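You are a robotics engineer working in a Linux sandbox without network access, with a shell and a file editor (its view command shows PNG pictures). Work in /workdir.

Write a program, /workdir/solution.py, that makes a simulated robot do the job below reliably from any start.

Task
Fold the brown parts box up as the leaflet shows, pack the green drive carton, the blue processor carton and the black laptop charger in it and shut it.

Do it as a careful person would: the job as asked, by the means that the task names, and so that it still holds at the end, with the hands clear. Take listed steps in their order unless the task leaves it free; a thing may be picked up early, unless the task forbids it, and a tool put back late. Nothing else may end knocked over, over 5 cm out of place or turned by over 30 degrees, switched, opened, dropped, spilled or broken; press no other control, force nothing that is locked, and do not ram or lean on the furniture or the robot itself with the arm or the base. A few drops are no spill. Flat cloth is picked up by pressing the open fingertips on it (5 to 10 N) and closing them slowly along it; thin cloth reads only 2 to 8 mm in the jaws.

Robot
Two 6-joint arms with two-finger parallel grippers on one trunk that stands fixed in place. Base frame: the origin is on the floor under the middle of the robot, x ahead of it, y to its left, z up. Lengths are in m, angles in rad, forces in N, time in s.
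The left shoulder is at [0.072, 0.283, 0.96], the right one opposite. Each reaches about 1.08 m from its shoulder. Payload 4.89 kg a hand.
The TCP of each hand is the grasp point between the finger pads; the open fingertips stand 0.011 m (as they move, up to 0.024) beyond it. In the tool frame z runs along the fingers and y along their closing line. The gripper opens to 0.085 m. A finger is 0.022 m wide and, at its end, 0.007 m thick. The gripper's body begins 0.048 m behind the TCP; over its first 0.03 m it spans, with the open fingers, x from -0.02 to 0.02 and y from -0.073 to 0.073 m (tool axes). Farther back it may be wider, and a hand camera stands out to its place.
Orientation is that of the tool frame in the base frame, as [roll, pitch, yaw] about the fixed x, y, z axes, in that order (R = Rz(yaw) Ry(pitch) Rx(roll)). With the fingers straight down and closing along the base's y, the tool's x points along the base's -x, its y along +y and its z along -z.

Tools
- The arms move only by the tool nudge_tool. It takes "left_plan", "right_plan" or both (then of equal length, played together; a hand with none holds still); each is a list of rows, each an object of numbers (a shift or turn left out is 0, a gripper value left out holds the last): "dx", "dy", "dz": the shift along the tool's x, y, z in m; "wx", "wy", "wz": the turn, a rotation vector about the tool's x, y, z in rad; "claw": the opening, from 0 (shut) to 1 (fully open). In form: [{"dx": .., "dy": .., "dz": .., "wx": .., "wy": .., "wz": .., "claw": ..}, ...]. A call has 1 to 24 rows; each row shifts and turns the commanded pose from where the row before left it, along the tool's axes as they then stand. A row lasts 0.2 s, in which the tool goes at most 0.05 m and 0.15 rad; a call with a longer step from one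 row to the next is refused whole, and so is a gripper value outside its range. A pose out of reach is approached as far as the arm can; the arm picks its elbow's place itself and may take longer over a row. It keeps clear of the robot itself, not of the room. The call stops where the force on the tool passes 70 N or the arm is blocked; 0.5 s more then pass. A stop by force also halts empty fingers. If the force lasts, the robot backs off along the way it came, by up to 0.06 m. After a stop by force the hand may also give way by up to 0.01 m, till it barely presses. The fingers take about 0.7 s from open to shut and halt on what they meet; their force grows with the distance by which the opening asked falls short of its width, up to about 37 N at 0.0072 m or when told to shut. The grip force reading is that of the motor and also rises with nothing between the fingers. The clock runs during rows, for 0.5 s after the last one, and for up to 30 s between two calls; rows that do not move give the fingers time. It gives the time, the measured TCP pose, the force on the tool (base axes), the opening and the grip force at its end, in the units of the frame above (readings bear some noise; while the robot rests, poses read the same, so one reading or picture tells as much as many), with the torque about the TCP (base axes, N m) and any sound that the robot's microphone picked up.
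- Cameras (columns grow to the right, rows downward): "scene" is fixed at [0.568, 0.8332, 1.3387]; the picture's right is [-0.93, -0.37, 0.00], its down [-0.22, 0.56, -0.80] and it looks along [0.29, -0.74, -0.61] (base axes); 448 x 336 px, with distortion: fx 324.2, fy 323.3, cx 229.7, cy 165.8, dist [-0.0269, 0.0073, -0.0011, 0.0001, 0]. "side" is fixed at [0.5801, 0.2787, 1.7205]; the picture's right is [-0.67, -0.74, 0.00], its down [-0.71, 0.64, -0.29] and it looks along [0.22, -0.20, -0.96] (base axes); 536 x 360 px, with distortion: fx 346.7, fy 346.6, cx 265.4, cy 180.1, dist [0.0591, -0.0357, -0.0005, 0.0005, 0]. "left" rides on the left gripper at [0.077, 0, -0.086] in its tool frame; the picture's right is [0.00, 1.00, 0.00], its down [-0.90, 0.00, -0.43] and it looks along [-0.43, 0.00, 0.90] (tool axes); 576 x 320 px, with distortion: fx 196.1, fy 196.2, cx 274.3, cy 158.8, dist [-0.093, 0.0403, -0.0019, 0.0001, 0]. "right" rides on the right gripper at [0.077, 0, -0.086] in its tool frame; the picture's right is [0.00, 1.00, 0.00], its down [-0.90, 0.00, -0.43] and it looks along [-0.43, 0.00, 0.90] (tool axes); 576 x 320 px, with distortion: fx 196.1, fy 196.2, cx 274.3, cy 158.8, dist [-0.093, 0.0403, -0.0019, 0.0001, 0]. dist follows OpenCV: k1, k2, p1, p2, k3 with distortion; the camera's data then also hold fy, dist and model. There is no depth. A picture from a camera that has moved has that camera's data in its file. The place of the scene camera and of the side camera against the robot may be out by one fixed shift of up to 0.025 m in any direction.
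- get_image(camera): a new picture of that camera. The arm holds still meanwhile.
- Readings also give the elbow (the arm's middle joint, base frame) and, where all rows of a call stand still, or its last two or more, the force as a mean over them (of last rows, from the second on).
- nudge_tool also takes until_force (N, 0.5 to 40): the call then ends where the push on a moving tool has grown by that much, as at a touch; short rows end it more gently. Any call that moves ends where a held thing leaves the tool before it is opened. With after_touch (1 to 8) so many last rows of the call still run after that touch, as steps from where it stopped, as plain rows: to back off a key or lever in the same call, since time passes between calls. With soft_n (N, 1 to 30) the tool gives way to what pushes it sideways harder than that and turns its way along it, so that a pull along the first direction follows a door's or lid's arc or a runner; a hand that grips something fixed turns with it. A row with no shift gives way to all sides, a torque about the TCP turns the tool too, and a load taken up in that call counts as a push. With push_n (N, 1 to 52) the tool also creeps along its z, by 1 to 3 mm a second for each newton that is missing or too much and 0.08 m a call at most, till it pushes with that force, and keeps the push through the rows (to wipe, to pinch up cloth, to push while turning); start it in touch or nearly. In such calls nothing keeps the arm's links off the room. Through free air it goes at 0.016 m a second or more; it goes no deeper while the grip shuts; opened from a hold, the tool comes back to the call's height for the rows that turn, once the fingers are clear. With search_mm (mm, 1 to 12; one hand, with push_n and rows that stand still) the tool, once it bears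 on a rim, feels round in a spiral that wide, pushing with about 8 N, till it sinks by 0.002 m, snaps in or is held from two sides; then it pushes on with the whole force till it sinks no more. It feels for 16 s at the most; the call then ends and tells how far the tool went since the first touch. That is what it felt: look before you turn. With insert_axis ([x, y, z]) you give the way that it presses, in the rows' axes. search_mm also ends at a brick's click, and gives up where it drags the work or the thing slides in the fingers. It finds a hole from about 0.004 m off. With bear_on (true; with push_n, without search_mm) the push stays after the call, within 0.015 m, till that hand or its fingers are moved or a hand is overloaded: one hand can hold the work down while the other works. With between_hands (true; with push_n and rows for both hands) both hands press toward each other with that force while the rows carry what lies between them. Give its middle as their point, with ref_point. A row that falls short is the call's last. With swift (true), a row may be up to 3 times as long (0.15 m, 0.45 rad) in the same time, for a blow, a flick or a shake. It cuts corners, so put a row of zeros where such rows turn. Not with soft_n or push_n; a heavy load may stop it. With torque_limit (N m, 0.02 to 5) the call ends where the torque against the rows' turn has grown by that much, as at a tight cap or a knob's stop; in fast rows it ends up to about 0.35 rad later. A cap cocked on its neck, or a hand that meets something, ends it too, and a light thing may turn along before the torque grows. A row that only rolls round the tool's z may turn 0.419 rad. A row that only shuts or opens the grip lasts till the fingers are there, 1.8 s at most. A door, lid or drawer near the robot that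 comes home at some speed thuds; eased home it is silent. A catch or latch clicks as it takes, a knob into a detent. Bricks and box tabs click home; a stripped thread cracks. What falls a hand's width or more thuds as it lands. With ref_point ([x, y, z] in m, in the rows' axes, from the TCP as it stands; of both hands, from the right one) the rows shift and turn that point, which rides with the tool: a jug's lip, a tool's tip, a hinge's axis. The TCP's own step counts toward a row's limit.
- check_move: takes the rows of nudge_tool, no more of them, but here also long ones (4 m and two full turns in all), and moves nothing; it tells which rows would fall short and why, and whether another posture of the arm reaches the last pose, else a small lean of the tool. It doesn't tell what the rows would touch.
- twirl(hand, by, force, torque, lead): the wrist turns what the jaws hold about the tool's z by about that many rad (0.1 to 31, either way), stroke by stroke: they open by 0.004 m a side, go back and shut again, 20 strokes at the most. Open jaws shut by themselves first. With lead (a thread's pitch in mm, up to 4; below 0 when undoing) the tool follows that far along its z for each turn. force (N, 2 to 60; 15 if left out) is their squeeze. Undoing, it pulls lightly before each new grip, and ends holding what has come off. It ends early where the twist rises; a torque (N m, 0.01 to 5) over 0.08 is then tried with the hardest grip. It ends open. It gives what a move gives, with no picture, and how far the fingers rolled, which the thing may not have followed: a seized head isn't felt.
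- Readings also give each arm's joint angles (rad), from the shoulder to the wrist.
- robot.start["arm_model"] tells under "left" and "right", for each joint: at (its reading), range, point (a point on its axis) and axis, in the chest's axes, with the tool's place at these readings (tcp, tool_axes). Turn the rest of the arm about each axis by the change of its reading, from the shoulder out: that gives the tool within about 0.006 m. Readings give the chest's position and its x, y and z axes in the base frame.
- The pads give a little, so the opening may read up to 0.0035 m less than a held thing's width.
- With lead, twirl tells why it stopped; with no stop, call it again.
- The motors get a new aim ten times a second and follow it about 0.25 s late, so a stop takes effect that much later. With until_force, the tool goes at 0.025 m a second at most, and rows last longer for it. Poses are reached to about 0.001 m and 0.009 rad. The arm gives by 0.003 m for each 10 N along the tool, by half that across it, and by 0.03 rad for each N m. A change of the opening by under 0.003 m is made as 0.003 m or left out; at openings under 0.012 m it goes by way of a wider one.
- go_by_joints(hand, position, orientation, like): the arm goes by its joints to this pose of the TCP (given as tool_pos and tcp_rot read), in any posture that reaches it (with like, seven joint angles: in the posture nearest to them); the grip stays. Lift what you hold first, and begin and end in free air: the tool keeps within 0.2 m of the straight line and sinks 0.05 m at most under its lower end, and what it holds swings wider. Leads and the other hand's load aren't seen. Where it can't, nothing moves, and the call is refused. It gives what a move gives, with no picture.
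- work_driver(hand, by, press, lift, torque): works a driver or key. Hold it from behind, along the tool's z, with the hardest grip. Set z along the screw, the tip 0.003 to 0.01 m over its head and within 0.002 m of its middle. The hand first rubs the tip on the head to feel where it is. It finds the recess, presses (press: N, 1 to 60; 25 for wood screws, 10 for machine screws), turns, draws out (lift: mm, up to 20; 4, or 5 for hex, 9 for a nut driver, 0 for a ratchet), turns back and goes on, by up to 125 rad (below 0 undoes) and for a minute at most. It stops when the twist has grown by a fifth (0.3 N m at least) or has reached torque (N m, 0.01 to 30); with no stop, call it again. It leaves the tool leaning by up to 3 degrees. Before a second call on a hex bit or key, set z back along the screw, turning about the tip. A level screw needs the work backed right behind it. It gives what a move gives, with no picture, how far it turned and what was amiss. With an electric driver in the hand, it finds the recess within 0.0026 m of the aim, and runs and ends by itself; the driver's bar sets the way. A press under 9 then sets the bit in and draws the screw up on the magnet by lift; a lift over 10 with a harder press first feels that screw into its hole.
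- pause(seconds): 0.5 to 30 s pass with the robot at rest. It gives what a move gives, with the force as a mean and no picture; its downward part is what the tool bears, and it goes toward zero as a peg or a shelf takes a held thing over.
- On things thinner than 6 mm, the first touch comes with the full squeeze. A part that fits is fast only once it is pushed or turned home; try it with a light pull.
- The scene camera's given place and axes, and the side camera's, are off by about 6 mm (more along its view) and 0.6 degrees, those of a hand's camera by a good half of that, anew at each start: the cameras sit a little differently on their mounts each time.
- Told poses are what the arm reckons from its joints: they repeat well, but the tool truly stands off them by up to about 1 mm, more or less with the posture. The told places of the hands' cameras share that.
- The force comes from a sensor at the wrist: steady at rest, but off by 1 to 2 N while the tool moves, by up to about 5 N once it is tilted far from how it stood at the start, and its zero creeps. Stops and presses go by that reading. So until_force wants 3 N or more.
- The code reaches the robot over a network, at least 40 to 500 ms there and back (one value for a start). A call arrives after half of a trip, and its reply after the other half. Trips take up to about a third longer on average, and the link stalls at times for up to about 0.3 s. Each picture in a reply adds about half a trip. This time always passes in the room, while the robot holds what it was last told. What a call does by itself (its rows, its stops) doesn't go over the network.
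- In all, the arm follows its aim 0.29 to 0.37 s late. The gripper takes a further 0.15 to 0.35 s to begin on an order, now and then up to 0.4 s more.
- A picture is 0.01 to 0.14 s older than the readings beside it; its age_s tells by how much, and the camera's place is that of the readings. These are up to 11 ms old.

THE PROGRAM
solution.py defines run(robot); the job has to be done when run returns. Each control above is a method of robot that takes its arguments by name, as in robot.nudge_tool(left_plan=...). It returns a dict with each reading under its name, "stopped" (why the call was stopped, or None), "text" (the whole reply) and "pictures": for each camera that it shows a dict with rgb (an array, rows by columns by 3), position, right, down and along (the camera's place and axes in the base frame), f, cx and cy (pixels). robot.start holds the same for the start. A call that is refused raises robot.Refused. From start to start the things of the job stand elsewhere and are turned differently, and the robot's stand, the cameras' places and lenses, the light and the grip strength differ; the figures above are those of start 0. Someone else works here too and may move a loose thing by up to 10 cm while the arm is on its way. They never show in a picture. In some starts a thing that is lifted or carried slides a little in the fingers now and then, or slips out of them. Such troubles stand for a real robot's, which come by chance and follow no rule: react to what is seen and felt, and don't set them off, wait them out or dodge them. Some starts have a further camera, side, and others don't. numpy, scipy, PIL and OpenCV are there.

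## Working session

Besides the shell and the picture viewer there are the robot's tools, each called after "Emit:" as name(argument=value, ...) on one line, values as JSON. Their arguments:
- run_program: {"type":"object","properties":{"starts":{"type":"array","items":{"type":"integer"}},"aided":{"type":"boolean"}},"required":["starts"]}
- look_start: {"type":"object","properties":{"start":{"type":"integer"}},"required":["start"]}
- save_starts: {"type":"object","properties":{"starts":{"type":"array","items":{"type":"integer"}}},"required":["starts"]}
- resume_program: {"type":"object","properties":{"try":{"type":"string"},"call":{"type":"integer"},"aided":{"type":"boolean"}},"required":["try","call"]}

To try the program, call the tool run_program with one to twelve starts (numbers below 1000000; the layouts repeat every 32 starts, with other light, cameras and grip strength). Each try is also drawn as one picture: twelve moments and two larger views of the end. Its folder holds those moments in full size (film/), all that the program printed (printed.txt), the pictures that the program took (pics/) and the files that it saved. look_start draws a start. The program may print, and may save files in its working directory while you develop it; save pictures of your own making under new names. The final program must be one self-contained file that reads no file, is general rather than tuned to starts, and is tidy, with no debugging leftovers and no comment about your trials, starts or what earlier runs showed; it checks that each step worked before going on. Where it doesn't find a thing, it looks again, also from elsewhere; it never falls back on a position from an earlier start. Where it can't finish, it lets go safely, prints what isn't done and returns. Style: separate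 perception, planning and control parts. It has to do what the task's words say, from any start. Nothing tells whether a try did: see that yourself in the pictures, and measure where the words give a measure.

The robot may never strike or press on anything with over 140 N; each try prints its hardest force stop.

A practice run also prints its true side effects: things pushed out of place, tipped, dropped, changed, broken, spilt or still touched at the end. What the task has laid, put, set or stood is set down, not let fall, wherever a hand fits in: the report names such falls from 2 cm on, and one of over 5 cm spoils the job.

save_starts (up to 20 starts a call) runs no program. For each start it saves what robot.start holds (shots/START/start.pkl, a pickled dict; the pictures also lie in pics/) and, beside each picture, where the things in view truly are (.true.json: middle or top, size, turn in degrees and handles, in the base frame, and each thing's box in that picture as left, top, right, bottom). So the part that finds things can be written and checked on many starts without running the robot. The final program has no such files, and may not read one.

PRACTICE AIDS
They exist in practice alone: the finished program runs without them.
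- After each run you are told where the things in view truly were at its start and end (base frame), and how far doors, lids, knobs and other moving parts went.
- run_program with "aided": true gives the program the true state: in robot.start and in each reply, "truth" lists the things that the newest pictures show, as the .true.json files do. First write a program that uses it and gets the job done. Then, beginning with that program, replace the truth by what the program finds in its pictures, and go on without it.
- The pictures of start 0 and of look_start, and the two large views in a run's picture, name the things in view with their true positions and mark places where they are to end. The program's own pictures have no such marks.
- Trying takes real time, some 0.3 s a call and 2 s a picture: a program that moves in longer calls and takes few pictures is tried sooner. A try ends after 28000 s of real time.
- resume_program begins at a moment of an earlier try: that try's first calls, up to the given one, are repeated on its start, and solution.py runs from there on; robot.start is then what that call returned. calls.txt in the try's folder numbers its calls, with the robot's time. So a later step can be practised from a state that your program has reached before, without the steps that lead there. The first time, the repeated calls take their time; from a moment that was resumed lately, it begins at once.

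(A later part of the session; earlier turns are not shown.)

```bash
cd /workdir && cat dev/xlib.py
```

```text
import time, numpy as np
from scipy.spatial.transform import Rotation as Rot
np.set_printoptions(precision=1,suppress=True,linewidth=200)
TIP=0.024
def rv(v): return Rot.from_rotvec(v).as_matrix()
def Rz(d): return rv([0,0,np.radians(d)])
def Ry(d): return rv([0,np.radians(d),0])
def Rx(d): return rv([np.radians(d),0,0])
DOWN=np.diag([-1.,1,-1])
def ori(yaw=0,tilt=0,az=0):
    """fingers down, turned by yaw; then the hand's back leans by tilt toward azimuth az"""
    return Rz(az)@Ry(tilt)@Rz(-az)@Rz(yaw)@DOWN
A={'left side':'Ls','right side':'Rs','left front ear':'Lfe','right front ear':'Rfe','left back ear':'Lbe','right back ear':'Rbe','front wall':'fw','wall top':'wt','inner wall':'iw','back wall':'bw','lid':'lid','lid flap':'flap','left lid wing':'Lw','right lid wing':'Rw'}
class X:
    def __init__(s,robot,n0=0):
        s.n0=n0
        s.robot=robot; s.n=-1; s.r=robot.start; s.T={}; s.upd(s.r)
        s.cmd={h:s.meas(h) for h in ('left','right')}
        s.c=np.zeros(3); s.B=np.eye(3)
    def upd(s,r):
        s.n+=1
        for t in r.get('truth',[]): s.T[t['name'].replace('brown parts box ','')]=t
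        s.now=[t for t in r.get('truth',[])]
    def setbox(s):
        b=s.T['brown parts box']; s.c=np.array(b['centre'][:2]+[0.74]); s.B=Rz(b['yaw'])
    def meas(s,h):
        return np.array(s.r[h+'_tool_pos']), Rot.from_euler('xyz',s.r[h+'_tcp_rot']).as_matrix()
    def W(s,p,R,tip=TIP):
        R=s.B@R
        return s.c+s.B@(np.array(p,float)/1000)-R[:,2]*tip, R
    def tip(s,h,tip=TIP):
        p,R=s.meas(h); return s.B.T@(p+R[:,2]*tip-s.c)*1000
    def F(s,h): return s.B.T@np.array(s.r[h+'_contact_force'])
    def log(s,tag=''):
        b=s.T.get('brown parts box')
        extra=[l[:110] for l in s.r['text'].split('\n') if not l.startswith(('left_','right_','chest','left joints','right joints','clock','taken','hardest press','stops so far'))]
        f=lambda v:'['+' '.join('%.1f'%a for a in v)+']'
        last=s.__dict__.setdefault('last',{}); out=[]
        def ch(k,v,tol):
            v=np.array(v,float)
            if k in last and np.all(np.abs(v-last[k])<tol): return False
            last[k]=v; return True
        for h in ('left','right'):
            g=s.r[h+'_finger_gap']*1e3
            if ch(h,list(s.tip(h))+list(s.F(h)/2)+[g],1.2): out.append(h[0].upper()+f(s.tip(h))+f(s.F(h))+('g%.1f'%g if g>.5 else '')+('/%.0fN'%s.r[h+'_finger_force'] if g>.5 and s.r[h+'_finger_force']>3 else ''))
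        cur={t['name'].replace('brown parts box ',''):t for t in s.now}
        out+=['%s=%.0f'%(v,cur[k]['now']) for k,v in A.items() if k in cur and ch(k,[cur[k]['now']],0.9)]
        if b is not None:
            v=list(s.B.T@(np.array(b['centre'])-s.c)*1000)+[b['yaw'],b['tilt']]
            if ch('box',v,1.6): out.append('box'+' '.join('%.0f'%a for a in v))
        with open('log.txt','a') as o:
            print('%s#%d'%(tag,s.n+s.n0),' '.join(out),' '.join(extra).replace('the force on the tool changed by as much as was asked; the commanded pose now l','')[:100],file=o)
    def pic(s,cam):
        r=s.robot.get_image(camera=cam); s.upd(r); return r['pictures'][cam]
    def go(s,left=None,right=None,step=0.04,turn=0.14,tag='',wait=0,meas=False,**kw):
        """each hand: list of (tip mm, R, claw)"""
        P={h:w for h,w in (('left',left),('right',right)) if w is not None}
        P={h:([w] if isinstance(w,tuple) else w) for h,w in P.items()}
        n=max(len(w) for w in P.values())
        cur={h:(s.meas(h) if meas else s.cmd[h]) for h in P}; plans={h:[] for h in P}; poses={h:[] for h in P}
        for i in range(n):
            tg={h:w[min(i,len(w)-1)] for h,w in P.items()}
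            goal={h:s.W(t[0],t[1],t[3] if len(t)>3 else TIP) for h,t in tg.items()}
            w={h:Rot.from_matrix(cur[h][1].T@goal[h][1]).as_rotvec() for h in P}
            m=int(max([1]+[np.ceil(np.linalg.norm(goal[h][0]-cur[h][0])/step) for h in P]+[np.ceil(np.linalg.norm(w[h])/turn) for h in P]))
            for h in P:
                p,R=cur[h]; dp=(goal[h][0]-p)/m
                for j in range(m):
                    d=R.T@dp; row=dict(zip(('dx','dy','dz','wx','wy','wz'),map(float,list(d)+list(w[h]/m))))
                    if len(tg[h])>2 and tg[h][2] is not None: row['claw']=float(tg[h][2])
                    plans[h].append(row); R=R@rv(w[h]/m); p=p+dp; poses[h].append((p,R))
                cur[h]=goal[h]
        for h in P:
            plans[h]+=[dict(dx=0.0)]*wait; poses[h]+=[cur[h]]*wait
        N=len(plans[h])
        for i in range(0,N,24):
            s.r=s.robot.nudge_tool(**{h+'_plan':plans[h][i:i+24] for h in P},**kw); s.upd(s.r)
            for h in P: s.cmd[h]=poses[h][min(i+23,N-1)]
            if s.r['stopped']:
                for h in P: s.cmd[h]=s.meas(h)
                break
        s.log(tag)
        return s.r
    def pause(s,t,tag='pause'):
        s.r=s.robot.pause(seconds=t); s.upd(s.r); s.log(tag)
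    def hold(s,h,p,R,n=35,back=(-4,0,0)):
        p=np.array(p,float); ax=list(map(float,R.T@np.array([0,0,-1.])))
        s.go(**{h:[([p[0],p[1],p[2]+65],R,0),(p,R,0)]},tag='over')
        s.go(**{h:[(p,R,0)]*5+[(p+np.array(back)*k/3,R,0) for k in (1,2,3,3,3,3)]},push_n=n,bear_on=True,insert_axis=ax,tag='bear')
    def unhold(s,h,up=70):
        p,R=s.meas(h); s.go(**{h:(s.tip(h)+[0,0,up],s.B.T@R,0)},meas=True,tag='unhold'); s.cmd[h]=s.meas(h)
    def fold(s,h,hinge,out,L,R,half,top,bias,pre=5.5,first=38,name=None,r=None):
        """friction-lift a flat panel by its edge, then bend it to top"""
        hinge=np.array(hinge,float); out=np.array(out,float); Z=np.array([0,0,1.])
        def arc(a,pre,dz=0):
            a=np.radians(a); return (hinge+out*(half+(L-pre)*np.cos(a))+Z*((L-pre)*np.sin(a)+dz),R,0)
        far=hinge+out*(L+half+6)
        s.go(**{h:[(far+Z*75,R,0),(far+Z*4,R,0)]})
        s.go(**{h:[(far-Z*1,R,0),arc(0,0,bias/2),arc(0,pre,bias)]},step=0.003,tag='pre')
        s.go(**{h:[arc(a,pre,bias*max(0,1-a/20)) for a in np.linspace(2,first,18)]},tag='lift')
        s.go(**{h:[(far+Z*25+out*3,R,0),(far+Z*1.5,R,0)]},tag='back')
        t=12; dz=1.0-L*np.sin(np.radians(t))
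        s.go(**{h:arc(t,5,dz+bias/2)},step=0.004,tag='bite')
        s.go(**{h:[arc(a,5,dz) for a in np.linspace(t,65,16)]},tag='arc65')
        r=r or L-15
        def over(a):
            a=np.radians(a); return (hinge+out*(half+r*np.cos(a)+1.5*np.sin(a))+Z*(1.5+r*np.sin(a)-1.5*np.cos(a)),R,0)
        s.go(**{h:[over(a) for a in np.linspace(80,top,10)]},step=0.005,tag='top')
        return over
    def G(s,p,R,g): return (np.array(p,float),R,g/85.,0.024-0.013*(g/85.)**3)
    def ear(s,h,sx,sy,R,hold=4,gf=9):
        def P(u,v,g,z=18): return s.G([sx*(94.5-u),sy*(73.1+v),z],R,g)
        g=42; path=[]
        for a in np.radians([0,15,30,45,60,75,90]):
            path.append(P(44*np.sin(a)-1.5*np.cos(a)-12-g/2,44*np.cos(a)+1.5*np.sin(a)+11,g))
        for a,r in ((105,33),(120,35),(135,38)):
            a=np.radians(a); path.append(P(r*np.sin(a)+1-g/2,r*np.cos(a)+1.5+11,g))
        s.go(**{h:[P(-44,50,g,80)]},wait=2)
        s.go(**{h:[P(-44,50,g)]},step=0.015)
        s.go(**{h:path+[P(5,-22,g)]},step=0.01,tag='ear')
        s.go(**{h:[P(4,-22,gf)]},wait=4,tag='pinch')
        if hold: s.pause(hold)
        s.go(**{h:[P(5,-22,g)]*4+path[:4:-1]+[P(8,30,g,80)]},step=0.012,tag='rel')
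    def rebox(s):
        b=s.T['brown parts box']; s.c=np.array(b['centre'][:2]+[0.74])
        s.B=Rz(b['yaw'])
Z=np.array([0,0,1.])
def d2(a): a=np.radians(a); return np.array([0,-np.cos(a),np.sin(a)])
def sync(x,*hs):
    for h in hs: x.cmd[h]=x.meas(h)
def drag(x,goal,yaw=0,yl=200,yr=-30):
    RL=ori(0,15,90); RR=ori(0,25,-90)
    x.go(left=([0,yl,90],RL,0),right=([0,yr,90],RR,0))
    x.go(left=([0,yl,10],RL,0),right=([0,yr,10],RR,0))
    x.go(left=([0,yl,-2],RL,0),right=([0,yr,-2],RR,0),step=0.004,tag='press')
    d=np.array(list(goal)+[0.74])-x.c; x.c=x.c+d*(1+0.007/np.linalg.norm(d)); x.B=Rz(yaw)
    x.go(left=([0,yl,-2],RL,0),right=([0,yr,-2],RR,0),step=0.006,tag='drag')
    x.go(left=([0,yl,90],RL,0),right=([0,yr,90],RR,0),tag='up')
def fold2(x,h,hinge,out,L,R,top,deep=False,pre=5.5,first=38,n1=6,bias=-2.5,hold=15,half=11,r=None):
    hinge=np.array(hinge,float); out=np.array(out,float)
    def arc(a,pre,dz=0):
        a=np.radians(a); return (hinge+out*(half+(L-pre)*np.cos(a))+Z*((L-pre)*np.sin(a)+dz),R,0)
    far=hinge+out*(L+half+6)
    x.go(**{h:[(far+Z*85,R,0),(far+Z*(4 if not deep else -10),R,0)]})
    if deep: t=0; dz=-10
    else:
        x.go(**{h:[(far-Z*1,R,0),arc(0,0,bias/2),arc(0,pre,bias)]},step=0.003,tag='pre')
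        x.go(**{h:[arc(a,pre,bias*max(0,1-a/20)) for a in np.linspace(0,first,n1+1)[1:]]},tag='lift')
        x.go(**{h:[(far+Z*25+out*3,R,0),(far+Z*1.5,R,0)]},tag='back')
        t=12; dz=1.0-L*np.sin(np.radians(t))
    x.go(**{h:arc(t,5,dz+bias/2)},step=0.004,tag='bite')
    x.go(**{h:[arc(a,5,dz) for a in np.linspace(t,65,12)]},tag='arc65')
    r=r or L-11
    def over(a):
        a=np.radians(a); return (hinge+out*(half+r*np.cos(a)+1.5*np.sin(a))+Z*(1.5+r*np.sin(a)-1.5*np.cos(a)),R,0)
    def now():
        p=x.tip(h)-hinge; u=p@out-half; v=p[2]-1.5
        return np.degrees(np.arctan2(v,u)+1.5/np.hypot(u,v))
    cmd=top+3
    x.go(**{h:[over(a) for a in np.linspace(80,cmd,10)]},step=0.006,tag='top')
    for k in range(3):
        e=top-now()
        if e<1: break
        cmd+=1.6*e; x.go(**{h:over(cmd)},step=0.003,tag='more(%.0f)'%(top-e))
    x.pause(hold,'held(%.0f)'%now())
    x.go(**{h:[over(a) for a in (125,105,85)]+[(over(85)[0]+out*22,R,0),(over(85)[0]+out*22+Z*45,R,0)]},tag='rel',step=0.012)
def ear2(s,h,sx,sy,R,hold=0,gf=12):
    def P(u,v,g,z=18): return s.G([sx*(91.5-u),sy*(73.1+v),z],R,g)
    g=42; path=[]
    for a in np.radians([-25,0,15,30,45,60,75,90]):
        path.append(P(44*np.sin(a)-1.5*np.cos(a)-12-g/2,44*np.cos(a)+1.5*np.sin(a)+11,g))
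    for a,r in ((105,33),(120,35),(135,38)):
        a=np.radians(a); path.append(P(r*np.sin(a)+1-g/2,r*np.cos(a)+1.5+11,g))
    s.go(**{h:[P(-62,48,g,80)]},wait=2)
    s.go(**{h:[P(-62,48,g)]},step=0.015)
    s.go(**{h:path+[P(3,-22,g)]},step=0.012,tag='ear')
    s.go(**{h:[P(2,-22,gf)]},wait=4,tag='pinch')
    if hold: s.pause(hold)
    s.go(**{h:[P(3,-22,g)]*4+path[:5:-1]+[P(8,30,g,80)]},step=0.012,tag='rel')
def raise_front(x,h='right'):
    H=Ry(-90)@ori(-90)
    def P(fw,wt,iw,g,xx=-74,s=32):
        p=np.array([xx,-76.5,1.5])+51*d2(fw)+7*d2(fw+wt)+s*d2(fw+wt+iw)
        return (p,Rx(-(fw+wt+iw))@H,g/85.,0.023)
    x.go(right=[([-70,-166,130],ori(0),0.3),([-90,-166,130],Ry(-45)@ori(-45),0.3),([-125,-166,70],H,0.3),P(0,0,0,25,-120)],tag='horiz'); sync(x,h)
    x.go(right=[P(0,0,0,25,-120),P(0,0,0,25)],step=0.01,tag='in')
    x.go(right=[P(0,0,0,5)],wait=4,tag='close')
    x.go(right=[P(a,4,4,5) for a in np.linspace(0,90,14)[1:]],tag='raise')
    x.go(right=[P(90,a,4,5) for a in np.linspace(4,40,6)[1:]],tag='roll')
    x.pause(5)
    x.go(right=[P(90-40*a,40-22*a,4,5) for a in np.linspace(0,1,8)[1:]],tag='ease')
    x.go(right=[P(50,18,4,24)]*4+[P(50,18,4,24,-135)],tag='out',step=0.015)
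    x.go(right=[([-135,-150,150],Ry(-60)@ori(0),0),([0,-175,150],ori(0),0)],tag='vert'); sync(x,h)
def roll_over(x):
    V=ori(0)
    def E(p): return x.G(np.array(p)-[0,8,0],V,0)
    x.go(right=[E([0,-165,110]),E([0,-160,72])],step=0.02,tag='down')
    x.go(right=[E([0,-135,76]),E([0,-115,84]),E([0,-95,89]),E([0,-75,90])],step=0.008,tag='push')
    top=np.array([0,-77,52.5])
    for a0,a1 in ((105,140),(140,165),(165,185)):
        x.go(right=[E(top+38*d2(a)+1.5*d2(a-90)) for a in np.linspace(a0,a1,5)],step=0.01,tag='roll')
    for y,z in ((-38,44),(-40,36)):
        x.go(right=E([0,y,z]),step=0.004,tag='down')
    x.pause(5)
    x.go(right=[E(p) for p in ([0,-38,54],[0,-50,75],[0,-80,95],[0,-90,120])],step=0.012,tag='rel')
def pliers(x):
    def P(dl,r=33,extra=0,dy=0,dz=0):
        a=np.radians(dl); B_=np.array([-69.5+r*np.cos(a)+1.5*np.sin(a),52.5-r*np.sin(a)+1.5*np.cos(a)])
        t=np.interp(dl,[-23,0,25,50,70,90],[38,28,18,9,3,0]); g=(B_[0]+78)/np.cos(np.radians(t))
        m=B_-g/2*np.array([np.cos(np.radians(t)),np.sin(np.radians(t))])
        return x.G([0,m[0]+dy,m[1]+dz],ori(0,t,-90),g+extra)
    x.go(right=[P(-23,dy=-70,dz=55)],wait=3,tag='ready')
    x.go(right=[P(-23,dy=-65,dz=0),P(-23,dy=-35,dz=3)],step=0.01,tag='near')
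    x.go(right=[P(-23,dy=-15,dz=2)],step=0.006,tag='up')
    x.go(right=[P(-23)],step=0.006,tag='up'); x.pic('right')
    for a0,a1 in ((-23,0),(0,25),(25,50),(50,70),(70,90)):
        x.go(right=[P(a) for a in np.linspace(a0,a1,5)[1:]],wait=1,tag='pl')
    x.go(right=P(90,extra=-6),wait=4,tag='squeeze')
def pinch_front(x):
    V=ori(0)
    x.go(right=[x.G([0,-73,110],V,35)],wait=2); sync(x,'right')
    x.go(right=[x.G([0,-73,22],V,35)],step=0.015)
    p=x.G([0,-73,22],V,10); x.go(right=(p[0],p[1],0,p[3]),wait=4,tag='pinch')
def raise_back(x,h='left'):
    H=Ry(-90)@ori(90)
    def P(a,g,xx=-78,s=138):
        p=np.array([xx,76.5,1.5])+s*d2(180-a)
        return (p,Rx(a)@H,g/85.,0.023)
    x.go(left=[([-60,215,130],ori(0),0.3),([-110,215,130],Ry(-45)@ori(45),0.3),([-150,215,70],H,0.3),P(0,25,-145)],tag='horiz'); sync(x,h)
    x.go(left=[P(0,25,-145),P(0,25)],step=0.012,tag='in')
    x.go(left=[P(0,5)],wait=4,tag='close')
    x.go(left=[P(a,5) for a in np.linspace(0,45,8)[1:]],tag='raise')
    x.go(left=[P(a,5) for a in np.linspace(45,91,8)[1:]],tag='raise'); x.pic('scene')
    x.go(left=[P(a,5) for a in np.linspace(91,0,16)[1:]],tag='lay'); x.pause(5)
    x.go(left=[P(12,5)],step=0.01,tag='ease')
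    x.go(left=[P(12,30)]*4+[P(12,30,-150)],tag='out',step=0.015)
    x.go(left=[([-150,215,150],Ry(-60)@ori(0),0),([-60,240,150],ori(0),0)],tag='vert'); sync(x,h)

def u2(a): a=np.radians(a); return np.array([0,np.cos(a),np.sin(a)])
def lidpt(b,l,r): return np.array([0,76.5,1.5])+51*u2(b)+r*u2(b+l)-1.5*u2(b+l+90)
def fing(pt,lean,depth=0,xx=0):
    "finger whose -y side touches pt, depth mm above its tip"
    ax=u2(90-lean); n=u2(-lean)
    return (pt+11*n-depth*ax+[xx,0,0],ori(-90,lean,90),0)

def pack(x,name,w,closing,goal,zt,short=1.5):
    t=x.T[name]; p=x.B.T@(np.array(t['centre'])-x.c)*1000; p[2]=zt
    a=t['yaw']-np.degrees(np.arctan2(x.B[1,0],x.B[0,0]))+closing
    a=(a-20+90)%180-90+20
    R=ori(a); V=ori(90); go=min(85,w+22)
    x.go(right=[x.G(p+[0,0,110],R,go)],wait=2); sync(x,'right'); x.pic('right')
    x.go(right=[x.G(p+[0,0,30],R,go)])
    q=x.G(p,R,w); x.go(right=(q[0],q[1],go/85,q[3]),step=0.008,tag='down')
    x.go(right=(q[0],q[1],(w-short)/85,q[3]),wait=5,tag='grip')
    def H(p,R,g=w-short): q=x.G(p,R,w); return (q[0],q[1],g/85,q[3])
    x.go(right=[H(p+[0,0,20],R),H(p+[0,0,95],R)],step=0.02,tag='lift'); x.pause(1)
    g=np.array([goal[0],goal[1],zt+3.])
    x.go(right=[H(g+[0,0,92],V)],tag='carry',wait=2); x.pic('right')
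    x.go(right=[H(g+[0,0,15],V)],step=0.02,tag='lower')
    x.go(right=[H(g+[0,0,0],V)],step=0.004,tag='set')
    x.go(right=[H(g+[0,0,1],V,w+7)]*5,tag='open')
    x.go(right=[H(g+[0,0,100],V,w+7)],step=0.02,tag='up'); x.pic('right')
    t=x.T[name]
    with open('log.txt','a') as o: print(name,x.B.T@(np.array(t['centre'])-x.c)*1000,t['yaw'],t['tilt'],file=o)
```

```bash
cd /workdir && for r in 020 021 022 023 024 025; do echo "=== $r"; sed -n '/^def run/,$p' runs/${r}_start9/solution.py; done
```

```text
=== 020
def run(robot):
    x=X(robot); x.setbox(); x.B=Rz(4.5); x.log()
    drag(x,(0.635,0.16))
    RL=ori(0,0,0); RR=ori(0,30,-90)
    x.go(left=([100,60,120],RL,0),right=([0,-80,120],RR,0))
    x.pic('scene'); x.log(); x.rebox()
    x.hold('right',[0,-50,7],RR)
    fold2(x,'left',[-91.5,35,0],[-1,0,0],51,RL,148,deep=True)
    fold2(x,'left',[91.5,35,0],[1,0,0],51,RL,148)
    for sx in (1,-1): ear2(x,'left',sx,1,ori(-90))
    x.unhold('right',100)
    x.go(left=([0,55,90],ori(0,30,90),0),right=([0,-130,90],ori(90,10,-90),0))
    x.pic('scene'); x.rebox()
    x.hold('left',[-10,35,7],ori(0,30,90))
    for sx in (1,-1): ear2(x,'right',sx,-1,ori(90,10,-110),gf=15)
    raise_front(x); x.pic('scene')
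    roll_over(x)
    pliers(x)
    V=ori(0)
    x.go(right=[x.G([0,-73,20],V,30)]*5,tag='open')
    x.go(right=[x.G([0,-73,120],V,30)],step=0.015,tag='up')
    x.pic('right'); x.log()
=== 021
def run(robot):
    x=X(robot,71); x.c=np.array([0.637,0.16,0.74]); x.B=Rz(0.5); x.log()
    pliers(x)
    V=ori(0)
    x.go(right=[x.G([0,-73,20],V,30)]*5,tag='open')
    x.go(right=[x.G([0,-73,120],V,30)],step=0.015,tag='up')
    x.pic('right'); x.log()
=== 022
def run(robot):
    x=X(robot,80); x.c=np.array([0.639,0.16,0.74]); x.B=Rz(2); x.log()
    def Q(t,g,z=20,y=None):
        yc=-78+(min(g,22) if g>10 else 10)/2-(54-z)*np.tan(np.radians(max(0,-t)))/2 if y is None else y
        p=x.G([0,yc,z],ori(0,t,-90),max(g,10)); return (p[0],p[1],g/85,p[3])
    x.go(right=[Q(-12,28,y=-70)],turn=0.06,wait=2,tag='lean')
    x.go(right=[Q(-12,0,y=-72)],wait=4,tag='shut')
    for t in (-6,0,6,0,-6,0):
        x.go(right=[Q(t,0,y=-72)],turn=0.04,wait=1,tag='rock%d'%t)
    V=ori(0)
    x.go(right=[x.G([0,-73,20],V,30)]*5,tag='open')
    x.go(right=[x.G([0,-73,120],V,30)],step=0.015,tag='up')
    x.pic('right'); x.log()
=== 023
def run(robot):
    x=X(robot,91); x.c=np.array([0.640,0.161,0.74]); x.B=Rz(2); x.pic('scene'); x.log()
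    x.unhold('left',110)
    pinch_front(x)
    raise_back(x)
    V=ori(0)
    x.go(right=[x.G([0,-73,22],V,35)]*5+[x.G([0,-73,120],V,35)],tag='open'); sync(x,'right')
    x.pic('scene'); x.log(); x.rebox()
    x.go(left=([-120,280,150],V,0))
    RR=ori(0,30,-90)
    x.go(right=([0,150,110],RR,0))
    x.go(right=[([0,160,40],RR,0)]); x.go(right=[([0,160,7],RR,0)],step=0.006,tag='flatten')
    p=np.array([0,160,7.]); ax=list(map(float,RR.T@-Z))
    x.go(right=[(p,RR,0)]*5+[(p+np.array([-4,0,0])*k/3,RR,0) for k in (1,2,3,3,3,3)],push_n=35,bear_on=True,insert_axis=ax,tag='bear')
    x.pic('scene')
    fold2(x,'left',[-87,230,0],[-1,0,0],42,V,146,deep=True,r=33)
    fold2(x,'left',[87,230,0],[1,0,0],42,V,146,r=33)
    x.unhold('right',25)
    x.go(left=([0,345,110],ori(-90),0))
    x.hold('right',[0,185,7],RR)
    fold2(x,'left',[0,270.5,0],[0,1,0],42,ori(-90),168,r=33)
    x.unhold('right',120); x.pic('scene'); x.log()
=== 024
def run(robot):
    x=X(robot,145); x.c=np.array([0.638,0.161,0.74]); x.B=Rz(2); x.pic('scene'); x.log()
    RH=ori(90,22,-90)
    x.go(right=([0,0,120],RH,0)); sync(x,'right')
    x.hold('right',[0,-5,8],RH)
    x.go(left=[([0,292,80],ori(-90),0),([0,290,4],ori(-90),0)])
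    x.go(left=[([0,290,-1],ori(-90),0),([0,283,-1.2],ori(-90),0),([0,279,-2],ori(-90),0)],step=0.003,tag='pre')
    def arc(a,pre,depth): return fing(np.array([0,127.5,1.5])+(144.5-pre)*u2(a),0,depth)
    x.go(left=[arc(a,4,3) for a in np.linspace(0,32,7)[1:]],tag='lift')
    x.go(left=[([0,285,70],ori(-90),0),([0,292,50],ori(-90),0),([0,292,6],ori(-90),0)],tag='back')
    x.go(left=fing(lidpt(0,9,142),0,18),step=0.004,tag='bite')
    for seg in ([(0,15,141,5,18),(3,20,141,12,18),(10,22,141,20,18),(20,22,142,28,18)],[(30,22,142,30,16),(42,22,142,30,12),(52,24,135,30,0)],[(58,24,110,30,0),(62,24,80,30,0),(68,22,50,30,0)],[(76,20,25,28,0),(84,20,15,24,0)],[(92,20,12,20,0)]):
        x.go(left=[fing(lidpt(b,l,r),le,d) for b,l,r,le,d in seg],step=0.012,tag='sweep')
    x.pic('scene'); x.pause(10)
    x.go(left=[fing(lidpt(b,l,r),le,d) for b,l,r,le,d in ((70,15,20,30,0),(55,15,40,40,0))]+[([0,200,70],ori(-90,40,90),0),([0,260,130],ori(-90,10,90),0)],step=0.012,tag='rel')
    x.unhold('right',120); x.pic('scene'); x.log()
=== 025
def run(robot):
    x=X(robot,164); x.c=np.array([0.638,0.161,0.74]); x.B=Rz(2); x.pic('scene'); x.log()
    x.go(left=([-20,330,170],ori(-90,10,90),0))
    pack(x,'green drive carton',40,0,(-44,2),4)
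    pack(x,'blue processor carton',55,0,(35,28),5)
    pack(x,'black laptop charger',72,90,(28,-27),7,short=4)
    RH=ori(90,30,-90)
    x.go(right=([0,-83,130],RH,0)); sync(x,'right')
    x.hold('right',[0,-83,54],RH,n=20,back=(0,0,0))
    x.go(left=[([0,290,175],ori(-90,30,90),0),fing(lidpt(45,13,142)+[0,20,0],30,14)])
    for seg in ([(45,13,142,30,14),(55,20,142,30,10)],[(65,22,130,30,0),(75,26,105,28,0)],[(85,34,90,25,0),(90,45,90,20,0)],[(90,55,100,18,0)],[(90,62,106,16,0)],[(90,69,112,15,0)],[(90,75,118,15,0)],[(90,81,122,15,0)],[(90,86,124,15,0)],[(90,90,125,15,0)]):
        x.go(left=[fing(lidpt(b,l,r),le,d) for b,l,r,le,d in seg],step=0.008,tag='sweep')
    x.pic('scene'); x.pause(5)
    x.unhold('left',100); x.unhold('right',100); x.pause(10); x.pic('scene'); x.pic('right'); x.log()
```

```bash
cd /workdir && cat dev/t_survey.py; cat dev/lay.py; cat dev/show.py; cat dev/last; python3 dev/lay.py | head -40
```

```text
import sys,pickle,time; sys.path.insert(0,'dev')
from lay import truth
exec(''.join(open('dev/src/%s.py'%f).read() for f in ('1_shapes','2_perception')))
np.set_printoptions(precision=1,suppress=True,linewidth=200)
ims=[]
for n in map(int,sys.argv[1:]) if sys.argv[1:] else range(32):
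    t0=time.time(); T=truth(n); s=pickle.load(open('shots/%d/start.pkl'%n,'rb'))
    views=[View(s['pictures'][h],np.zeros(6),1000*np.array(s[h+'_tool_pos']),Rotation.from_euler('xyz',s[h+'_tcp_rot']).as_matrix(),85) for h in ('left','right')]
    try:
        bench=find_bench(views,740.); fit=find_blank(views,bench)
    except Setback as e: print(n,e); continue
    def err(f,k,per=360):
        t=T[k]; return '   none        ' if f is None else '%5.1f%5.1f%5.1f'%(f.x-t['centre'][0]*1e3,f.y-t['centre'][1]*1e3,wrap(f.yaw-t['yaw'],per))
    th={t:find_thing(views,t,bench,(0,460),(0,400)) for t in THINGS}
    print('%2d'%n,np.array(bench)[[0,1,3]],err(fit.frame,'brown parts box'),'%.2f %d'%support(fit),*['|'+err(f,t.name,90 if t.colour=='blue' else 180) for t,f in th.items()],'%.1fs'%(time.time()-t0))
    c=Clearance(views,bench,fit.frame,{t:f for t,f in th.items() if f}); ims.append(np.uint8(np.clip(c.distance*3+40,0,255))[60:])
while len(ims)%6: ims.append(ims[0]*0)
cv2.imwrite('tmp/a.png',np.vstack([np.hstack(ims[i:i+6]) for i in range(0,len(ims),6)]))
import json,glob,pickle,numpy as np
def truth(n):
    T={}
    for f in glob.glob('/workdir/shots/%d/pics/*.true.json'%n):
        for t in json.load(open(f))['things']: T[t['name']]=t
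    return T
if __name__=='__main__':
    for n in range(32):
        T=truth(n); s=pickle.load(open('/workdir/shots/%d/start.pkl'%n,'rb'))
        def f(k): 
            t=T.get(k); return '%4.0f %4.0f %4.0f'%(t['centre'][0]*1e3,t['centre'][1]*1e3,t.get('yaw',0)) if t else '      -       '
        print('%2d'%n,'|'.join(f(k) for k in ('brown parts box','green drive carton','blue processor carton','black laptop charger','dirty fan','large case fan','leaflet')))
    print(s['arm_model']['right']); print(set(k for n in range(32) for k in truth(n) if 'brown' not in k))
import sys,cv2,glob,numpy as np
d=sorted(glob.glob('/workdir/runs/%s*'%(sys.argv[1] if sys.argv[1]!='-' else '')))[-1]
sc=float(sys.argv[2]); cols=int(sys.argv[3])
fs=[f for a in sys.argv[4:] for f in sorted(glob.glob(d+'/pics/'+a+'*.png'))] or [f for f in sorted(glob.glob(d+'/pics/*.png')) if '/000_' not in f]
W,H=int(576*sc),int(340*sc); ims=[]
for f in fs:
    im=cv2.imread(f); k=min(W/im.shape[1],H/im.shape[0]); im=cv2.resize(im,None,fx=k,fy=k,interpolation=cv2.INTER_CUBIC)
    c=np.zeros((H,W,3),np.uint8); c[:min(H,im.shape[0]),:min(W,im.shape[1])]=im[:H,:W]; cv2.putText(c,f.split('/')[-1][:-4],(4,16),0,.55,(0,0,255),2); ims.append(c)
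while len(ims)%cols: ims.append(np.zeros((H,W,3),np.uint8))
cv2.imwrite('/workdir/tmp/a.png',np.vstack([np.hstack(ims[i:i+cols]) for i in range(0,len(ims),cols)]))
#!/bin/bash
cd /workdir; d=$(ls -d runs/* | tail -1); echo $d; cat $d/log.txt; tail -5 $d/printed.txt 2>/dev/null
 0  796  176   11| 782 -114  107| 646 -115   23| 927 -143 -114| 660  560  -90| 910 -380  -90|      -       
 1  744  273  -20| 823  -26   39| 633   35  -87| 950  -28  105|      -       |      -       |      -       
 2  726  157   21| 800 -111   85| 644  -78 -178| 923  -61    0|      -       | 910 -380  -90|      -       
 3  710  208   10| 714  -51  -19| 657 -142   90| 844  -49    5| 660  610  -90| 910 -330  -90|      -       
 4  762  123   16| 718 -146   74| 632 -133   86| 902 -141 -174| 660  560  -90|      -       |      -       
 5  770  124 -157| 811 -252   66| 674 -224  155| 956 -229   14|      -       | 910 -480  -90|      -       
 6  832  158  -12| 858  -91  109| 676    3   85| 747  -88  -23|      -       | 960 -330  -90|      -       
 7  744  159   32| 773 -107  114| 661 -112 -100| 871 -137  171|      -       | 910 -380  -90|      -       
 8  759   95    4| 734 -165  125| 622 -131  -50| 900 -135   53|      -       | 910 -380  -90|      -       
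 9  754  135    5| 766 -129 -117| 646 -146 -104| 919 -127  103| 660  560  -90| 910 -380  -90|      -       
10  802   76  -23| 795 -145  165| 683 -146 -179| 922 -133  -71|      -       | 960 -380  -90|      -       
11  789  175   26| 812  -62   23| 642 -138 -156| 929  -95   86| 660  560  -90|      -       |      -       
12  732  151   -3| 796 -120 -140| 662 -150  156| 909 -170  -19| 660  560  -90| 910 -380  -90|      -       
13  770  171  -38| 912  -74  -28| 672  -25  -38| 706 -123  149| 710  610  -90| 960 -330  -90|      -       
14  803  161    6| 856 -132 -117| 647 -114   74| 959  -30 -175| 660  560  -90| 910 -380  -90|      -       
15  789  116   12| 808 -161   83| 728 -162   92| 924 -169  103|      -       |      -       |      -       
16  819  166    8| 723 -124  -11| 714  -35   77| 899  -94  152| 660  560  -90|      -       |      -       
17  727  163   30| 617 -140  107| 712 -175   -3| 890 -151   95|      -       | 910 -380  -90|      -       
18  778  172  -31| 780 -154 -140| 660  -46 -159| 962  -59  168|      -       | 910 -380  -90|      -       
19  778  209  -22| 941   29   91| 745 -108  172| 928  -93  -56|      -       |      -       |      -       
20  764  114   17| 689 -139  159| 908  -82   29| 904 -159    3|      -       | 910 -380  -90|      -       
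21  793  161   19| 781 -126  -12| 660 -139  172| 935 -133  -94|      -       |      -       |      -       
22  798   18    9| 859 -237   29| 740 -237  -58| 968 -248   83| 710  460  -90|      -       |      -       
23  763   67   -1| 858 -207 -179| 742 -229  -64| 962 -168    4| 710  460  -90|      -       |      -       
24  775  159  -19| 765 -142  -22| 653  -59 -117| 906 -122 -112| 660  560  -90| 910 -380  -90|      -       
25  796  127   25| 966 -112  -86| 753 -178  -54| 884 -171  -21| 660  510  -90| 910 -430  -90|      -       
26  765  128  -13| 825 -148  141| 699 -105   30| 995 -103  -61|      -       | 960 -380  -90|      -       
27  753  123   -5| 817 -144   25| 704 -148   47| 941  -98   26| 660  560  -90| 910 -380  -90|      -       
28  766  150   49| 832 -100  173| 659 -111  -19| 933 -162 -111| 660  560  -90| 910 -380  -90|      -       
29  765   91  -18| 774 -182  -33| 668 -144 -174| 945 -206  -17| 710  510  -90|      -       |      -       
30  792  103   -1| 836 -160   72| 716 -152   17| 962  -99   86|      -       | 960 -380  -90|      -       
31  779  168   17| 717  -64  -25| 670 -154    5| 886 -142  -15|      -       | 910 -380  -90|      -       
{'at': [0.1124, 0.19513, 0.0, 1.59087, 1.78512, 1.5701, 0.1124], 'range': [[-2.96706, 2.96706], [-1.65806, 1.95477], [0.0, 0.0], [0.03491, 2.86234], [-1.15192, 4.76475], [-2.96706, 2.96706], [-3.05433, 3.05433]], 'point': [[0.06, -0.42, 0.0], [0.0445, -0.2829, 0.0], [0.0445, -0.2829, 0.0], [0.1411, -0.4038, 0.4169], [0.5217, -0.3608, 0.3332], [0.5074, -0.2346, 0.3332], [0.6067, -0.2234, 0.2331]], 'axis': [[0.0, 0.0, 1.0], [-0.1122, 0.9937, 0.0], [0.0, 0.0, 0.0], [-0.1122, 0.9937, 0.0], [0.1122, -0.9937, 0.0], [-0.9937, -0.1122, 0.0009], [-0.001, 0.0007, -1.0]], 'slides': [False, False, False, False, False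, False, False], 'tcp': [0.6065, -0.2233, 0.0911], 'tool_axes': [[-1.0, 0.0, 0.001], [0.0, 1.0, 0.0007], [-0.001, 0.0007, -1.0]]}
{'small fan rotor', 'black laptop charger', 'dirty fan', 'knurled thumb nut', 'small case fan', 'large case fan', 'ribbed parts rest', 'large fan rotor', 'blue processor carton', 'green drive carton'}
```

View /workdir/start0/pics/000_side.png

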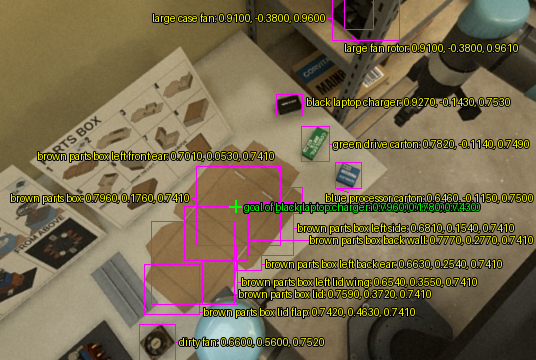

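```bash
cd /workdir && ls runs/026_start9 runs/025_start9 && cat runs/020_start9/log.txt | cut -c1-200 && sed -n '/^def run/,$p' runs/026_start9/solution.py && cat runs/026_start9/log.txt
```

```text
runs/025_start9:
calls.txt
film
film.png
log.txt
pics
printed.txt
solution.py

runs/026_start9:
calls.txt
film
film.png
log.txt
pics
printed.txt
solution.py
#0 L[-28.5 230.3 239.4][0.0 0.0 -0.1]g85.2 R[-159.3 -456.9 258.4][0.1 0.2 0.2]g85.2 Lbe=0 Rbe=0 bw=-0 lid=0 flap=0 Lw=0 Rw=0 box0 0 1 5 0 
#1 L[0.2 200.3 89.8][-0.1 0.3 -0.3] R[0.3 -29.4 90.2][-0.4 1.4 0.1] Ls=0 Rs=0 Lfe=-0 fw=-0 wt=-0 iw=-0 
#2 L[0.4 200.6 10.3][0.3 0.3 -0.2] R[1.2 -30.0 10.1][0.0 1.4 0.2] Rfe=-0 
press#3 L[0.1 200.3 2.8][-1.8 -0.3 10.3] R[1.3 -30.1 3.9][-3.0 0.1 10.3] 
drag#4 L[2.6 201.1 2.9][3.9 -0.5 9.5] R[3.4 -31.0 3.8][3.6 -2.1 10.6] box15 -1 1 1 0 
up#5 L[-0.3 200.5 89.9][0.4 0.1 -1.1] R[0.1 -29.7 89.8][-0.8 1.4 0.0] 
#6 L[99.7 60.6 120.9][0.0 0.1 0.0] R[-0.3 -79.9 119.4][-0.7 2.0 0.4] 
#7  
over#8 L[86.9 59.5 120.9][0.1 0.1 0.1] R[0.7 -50.0 6.9][0.0 1.6 0.7] box0 0 2 1 0 
bear#9 R[0.7 -49.7 3.4][1.7 -0.8 34.8] 
#10 L[-159.6 36.6 -10.0][0.1 -0.4 0.3] 
bite#11 L[-152.9 36.5 -12.6][-12.5 2.5 0.8] Ls=-2 
arc65#12 L[-123.7 36.1 31.7][-4.9 0.9 1.7] Ls=65 
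top#13 L[-70.8 35.6 25.7][-8.3 -0.6 10.4] Ls=143 Lfe=-15 Lbe=-15 
more(145)#14 L[-68.8 35.5 23.2][-9.5 0.7 12.5] Ls=148 Lfe=-29 Lbe=-29 
held(149)#15 L[-67.3 36.0 21.1][-4.4 0.6 7.7] Ls=150 Lfe=-44 Lbe=-44 
rel#16 L[-129.9 36.2 84.9][-0.2 -0.4 -0.2] Ls=90 Lfe=-23 Lbe=-23 
#17 L[159.1 35.7 3.3][0.1 -0.8 0.3] 
pre#18 L[153.1 36.9 0.0][12.6 1.9 3.1] R[0.4 -49.5 3.4][-1.0 0.0 35.4] 
lift#19 L[142.9 37.9 29.6][12.4 4.1 3.3] Rs=36 
back#20 L[158.8 35.8 0.5][-0.0 -0.3 -0.1] Rs=12 
bite#21 L[150.9 35.9 -0.1][9.3 -0.7 1.0] box-2 0 1 1 0 
arc65#22 L[123.0 36.0 32.0][4.7 -0.4 1.5] Rs=66 
top#23 L[71.0 35.5 26.5][7.0 -0.0 9.9] Rs=141 Rfe=-11 Rbe=-11 
more(144)#24 L[69.1 35.6 24.2][7.2 0.5 12.2] Rs=145 Rfe=-24 Rbe=-24 
held(148)#25 L[67.2 35.8 21.5][3.2 0.1 9.3] Rs=150 Rfe=-42 Rbe=-42 
rel#26 L[128.7 35.8 84.6][-0.3 -0.4 -0.6] Rs=89 Rfe=-21 Rbe=-21 
#27 L[152.4 121.9 77.6][-0.2 0.0 -0.2]g42.4 
#28 L[152.8 121.7 15.9][0.0 0.4 0.2]g42.4 
ear#29 L[87.9 52.1 16.2][-0.4 0.7 0.1]g42.4 Rs=87 Rbe=146 
pinch#30 L[88.9 52.2 17.0][-0.3 -0.6 -0.3]g12.0 Rs=85 Rbe=169 
rel#31 L[82.8 104.3 77.6][0.0 0.1 -0.3]g41.5 Rbe=89 
#32 L[-154.2 121.6 76.5][0.1 0.2 0.1]g41.5 
#33 L[-154.4 122.3 15.1][-0.4 -0.3 0.2]g41.5 
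ear#34 L[-89.3 52.2 15.1][0.8 0.3 0.4]g42.0 Ls=88 Lbe=143 
pinch#35 L[-89.9 51.8 16.0][0.0 0.3 0.2]g12.4 Lbe=165 
rel#36 L[-84.6 103.7 76.3][-0.1 0.1 0.0]g42.0 Ls=86 Lbe=88 
unhold#37 R[-2.7 -48.0 85.7][-0.9 1.2 0.2] 
#38 L[-0.5 55.8 88.1][0.1 0.4 -1.7] R[-0.1 -129.6 89.8][-0.6 1.3 -0.3] 
over#40 L[-9.8 35.3 5.6][0.0 0.4 -1.2] R[1.9 -128.8 89.8][-1.2 1.1 -0.2] box0 0 2 1 0 
bear#41 L[-9.9 35.4 3.1][4.5 -1.2 34.3] 
#42 R[152.9 -121.6 78.6][-1.3 0.9 -0.4]g42.4 
#43 R[153.6 -121.3 17.2][-1.0 1.0 0.0]g42.4 Rfe=-19 
ear#44 R[88.5 -50.8 16.5][-0.9 0.9 0.4]g42.4 Rs=86 Rfe=142 
pinch#45 L[-10.3 35.6 3.0][1.7 0.1 34.8] R[90.2 -51.2 18.5][-0.8 1.0 0.0]g14.9 Rfe=165 
rel#46 R[84.0 -103.3 77.9][-0.9 0.8 -0.4]g41.5 Rfe=89 
#47 R[-153.2 -120.4 77.9][-0.1 1.0 0.2]g41.5 
#48 R[-152.9 -120.1 16.4][-0.8 1.0 0.7]g41.5 
ear#49 R[-88.1 -50.2 15.7][0.0 0.4 0.3]g42.0 Lfe=145 
pinch#50 R[-88.8 -50.6 17.3][0.0 0.8 -0.5]g15.1 Ls=83 Lfe=162 
rel#51 R[-83.5 -102.1 78.1][-0.6 1.1 -0.2]g42.0 Lfe=86 
horiz#53 R[-119.2 -166.2 0.9][0.4 3.4 1.6]g25.2 
in#54 R[-73.1 -165.7 1.9][-0.2 3.6 1.0]g25.2 
close#55 R[-72.6 -165.6 1.7][0.2 3.6 1.4]g4.3 
raise#56 R[-72.8 -72.1 91.9][1.0 1.5 2.3]g4.8 Lfe=89 fw=88 wt=6 iw=4 
roll#57 R[-72.7 -50.5 82.2][-0.3 0.2 3.3]g4.8 Lfe=92 Rfe=95 fw=91 wt=28 iw=13 
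pause#58  
ease#59 R[-72.8 -121.4 77.5][-0.0 4.0 0.5]g4.0 Lfe=86 Rfe=89 fw=52 wt=15 iw=3 
out#60 R[-133.9 -121.9 78.2][1.0 3.9 1.6]g24.0 fw=51 wt=13 iw=1 
vert#61 R[0.3 -175.1 150.1][-0.9 1.0 -0.3] 
down#63 R[-0.3 -167.7 72.0][0.0 0.6 0.0] 
push#64 R[-0.7 -82.6 90.0][-0.3 -0.3 -0.3] Lfe=89 fw=86 wt=16 iw=2 
roll#65 R[-0.4 -56.5 79.7][-0.9 -2.0 2.9] Lfe=93 Rfe=95 fw=91 wt=33 iw=11 
roll#66 R[-0.6 -46.9 66.3][-0.7 1.3 5.1] Ls=84 Lfe=96 wt=58 
roll#67 R[-0.4 -44.8 53.3][-1.1 1.6 5.7] Ls=88 Rs=88 fw=90 wt=82 
down#68 R[-0.5 -44.8 46.7][-1.3 0.6 5.3] Ls=90 Rs=90 Lfe=90 fw=90 wt=95 
down#69 R[-0.3 -45.6 41.1][-1.5 0.7 9.9] Rfe=93 wt=99 iw=21 
pause#70 Rfe=90 iw=23 
rel#71 R[-0.1 -97.3 119.6][-1.0 0.6 -0.3] Lfe=88 Rfe=89 fw=52 wt=57 iw=10 
ready#72 R[-0.3 -126.6 92.8][-0.5 2.2 1.0]g78.0 
near#73 R[-0.4 -76.6 40.4][0.4 1.4 1.6]g78.0 fw=63 wt=70 iw=11 
up#74 R[-1.0 -55.4 45.2][-1.0 0.1 0.6]g78.5 fw=60 wt=57 iw=10 
bite#75 R[-0.1 -60.6 41.4][-4.3 -11.4 4.7]g66.5/14N wt=68 iw=12 
pl#77 L[-10.6 36.6 3.2][0.5 3.4 34.8] R[-0.1 -59.9 34.3][-0.3 -10.5 1.0]g60.0/16N wt=81 iw=15 box0 2 1 2 0 
pl#78 R[-0.1 -60.0 28.6][1.4 -3.9 0.3]g55.6/24N fw=62 wt=88 iw=18 
pl#79 R[-0.1 -60.5 23.8][0.7 5.1 0.2]g54.8/20N Lfe=89 fw=67 wt=79 iw=35 
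pl#80 R[-0.7 -63.0 21.3][1.8 11.2 0.4]g49.6/24N fw=73 wt=32 iw=90 
pl#81 L[-11.0 35.7 3.2][0.5 -0.5 35.1] R[-0.7 -66.1 22.5][-0.3 16.0 3.9]g48.8/22N fw=74 wt=22 iw=101 
squeeze#82 box-1 0 1 1 0 
open#83 R[-0.8 -66.7 22.4][0.3 13.6 5.5]g48.8/22N 
up#84 L[-13.1 36.5 3.2][-6.4 3.5 34.6] R[-0.8 -72.4 115.5][-0.7 0.6 0.0]g30.0 Lfe=87 Rfe=88 fw=52 wt=38 iw=58 box-3 0 1 0 0 stopped in row 7 (right hand): the held thing left the tool; the commanded p
#85  stopped in row 7 (right hand): the held thing left the tool; the commanded pose is now the measured 
def run(robot):
    x=X(robot,222); x.c=np.array([0.636,0.160,0.74]); x.B=Rz(2); x.pic('scene'); x.log()
    open('log.txt','a').write(robot.start['text'][-300:]+'\n')
    def L(y,z,le=15): return ([0,y,z],ori(-90,le,90),0)
    def T(tag):
        x.r=robot.pause(seconds=0.6); x.upd(x.r); b=x.T
        open('log.txt','a').write('%s tip %s F %s bw %.1f lid %.1f flap %.1f wing %.1f %s\n'%(tag,x.tip('left'),np.round(x.r['left_mean force'],2).tolist(),b['back wall']['now'],b['lid']['now'],b['lid flap']['now'],b['right lid wing']['now'],[l for l in x.r['text'].split('\n') if 'heard' in l]))
    for z in (55,58,61,64,67,70,74,80,64,58,52,48,45,42):
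        x.go(left=L(-38,z),step=0.003); T(z)
    x.pause(30)
    for z in (50,58,66,80):
        x.go(left=L(-38,z),step=0.003); T(z)
    x.pause(20); T('end')
#223 L[2.4 -37.3 51.9][0.2 0.7 0.8] R[2.7 -81.3 50.1][-2.4 0.4 19.3] Ls=90 Rs=90 Rbe=90 fw=90 wt=80 iw=99 bw=90 lid=92 flap=101 Lw=88 Rw=88 box0 0 1 2 0 
1.065, -1.199]
right_elbow: [0.3319, -0.311, 1.2682]
left joints allow a turn about the tool's z of: [1.571, -4.363]
chest position: [-0.0005, -0.0002, 0.96]
chest axes: [[1.0, 0.0, 0.0005], [0.0, 1.0, 0.0001], [-0.0005, -0.0001, 1.0]]
hardest press of base, trunk or arm so far: 72 N
stops so far: 5
#224 L[0.2 -37.5 54.5][0.1 0.4 0.0] lid=91 
55 tip [  0.2 -37.5  54.6] F [0.04, 0.32, 0.14] bw 90.3 lid 90.7 flap 101.1 wing 88.0 []
#226 L[-0.2 -37.7 57.5][-0.3 0.4 -0.1] Lbe=90 lid=90 
58 tip [ -0.1 -37.7  57.7] F [-0.29, 0.22, 0.02] bw 89.9 lid 89.5 flap 101.1 wing 88.0 []
#228 L[0.1 -38.3 60.4][0.0 0.2 -0.7] bw=90 
61 tip [  0.2 -38.3  60.4] F [-0.04, 0.21, -0.64] bw 88.8 lid 89.4 flap 101.1 wing 88.0 []
#230 L[0.0 -37.6 63.3][-0.3 0.2 -0.5] bw=88 
64 tip [ -0.3 -37.8  63.3] F [-0.25, 0.2, -0.57] bw 88.0 lid 89.2 flap 101.1 wing 88.0 []
#232 L[0.1 -38.3 66.0][-0.2 0.2 -0.4] 
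67 tip [  0.5 -37.7  66.4] F [-0.04, 0.49, -0.52] bw 87.6 lid 89.0 flap 101.1 wing 88.0 []
#234 L[-0.1 -37.5 68.7][0.0 0.1 -0.7] 
70 tip [ -0.1 -37.5  68.7] F [-0.27, 0.04, -0.6] bw 87.4 lid 88.9 flap 101.1 wing 88.0 []
#236 L[-0.3 -38.1 73.2][-0.5 0.4 -0.6] bw=87 
74 tip [ -0.3 -38.1  73.1] F [-0.33, 0.42, -0.71] bw 87.2 lid 88.9 flap 101.1 wing 88.0 []
#238 L[0.3 -38.1 79.6][0.2 0.4 -0.3] 
80 tip [  0.  -38.1  78.5] F [-0.04, 0.16, -0.42] bw 87.2 lid 88.7 flap 101.1 wing 88.0 []
#240 L[-0.3 -38.0 63.9][0.0 0.4 0.8] 
64 tip [ -0.3 -38.   63.8] F [0.18, 0.26, 0.77] bw 87.2 lid 88.9 flap 101.1 wing 88.0 []
#242 L[0.2 -37.8 57.3][0.2 -0.0 0.6] lid=92 
58 tip [ -0.1 -38.   57.2] F [0.08, 0.44, 0.54] bw 87.5 lid 92.1 flap 101.1 wing 88.0 []
#244 L[-0.1 -37.8 51.8][-0.0 -0.1 0.6] lid=95 
52 tip [ -0.3 -37.7  51.7] F [0.12, 0.15, 0.35] bw 87.9 lid 94.7 flap 101.1 wing 88.0 []
#246 L[-0.2 -38.2 50.2][-2.3 -0.8 7.4] bw=88 
48 tip [ -0.2 -38.1  50.1] F [-2.4, -0.96, 7.73] bw 88.2 lid 94.8 flap 101.3 wing 88.0 []
#248 L[-0.0 -38.1 50.0][-3.8 -1.4 12.5] 
45 tip [ -0.  -38.1  49.9] F [-3.53, -1.17, 12.48] bw 88.2 lid 94.9 flap 101.7 wing 88.0 []
#250 L[-0.1 -38.6 49.7][-5.4 -1.9 19.4] flap=103 
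42 tip [ -0.2 -38.6  49.8] F [-5.27, -1.58, 19.61] bw 88.8 lid 94.4 flap 103.0 wing 88.0 []
pause#252 flap=104 
#253 L[0.8 -38.2 50.4][0.7 0.3 2.3] 
50 tip [  0.8 -38.2  50.4] F [0.37, 0.52, 2.26] bw 88.7 lid 94.5 flap 103.3 wing 88.0 []
#255 L[0.2 -37.2 57.6][-0.4 0.1 -0.7] lid=92 flap=101 
58 tip [  0.3 -37.1  57.8] F [-0.13, 0.19, -0.51] bw 87.5 lid 91.7 flap 101.2 wing 88.0 []
#257 L[0.2 -38.0 65.4][-0.2 0.5 -0.6] 
66 tip [  0.2 -38.   65.3] F [-0.28, 0.44, -0.76] bw 87.4 lid 91.1 flap 101.2 wing 88.0 []
#259 L[0.1 -38.0 79.9][-0.2 0.2 -0.5] lid=91 
80 tip [  0.1 -38.   79.9] F [-0.11, 0.22, -0.41] bw 87.4 lid 90.5 flap 101.2 wing 88.0 []
pause#261 bw=87 lid=89 
end tip [  0.1 -38.   79.9] F [-0.07, 0.15, -0.4] bw 87.2 lid 89.0 flap 101.2 wing 88.0 []
```

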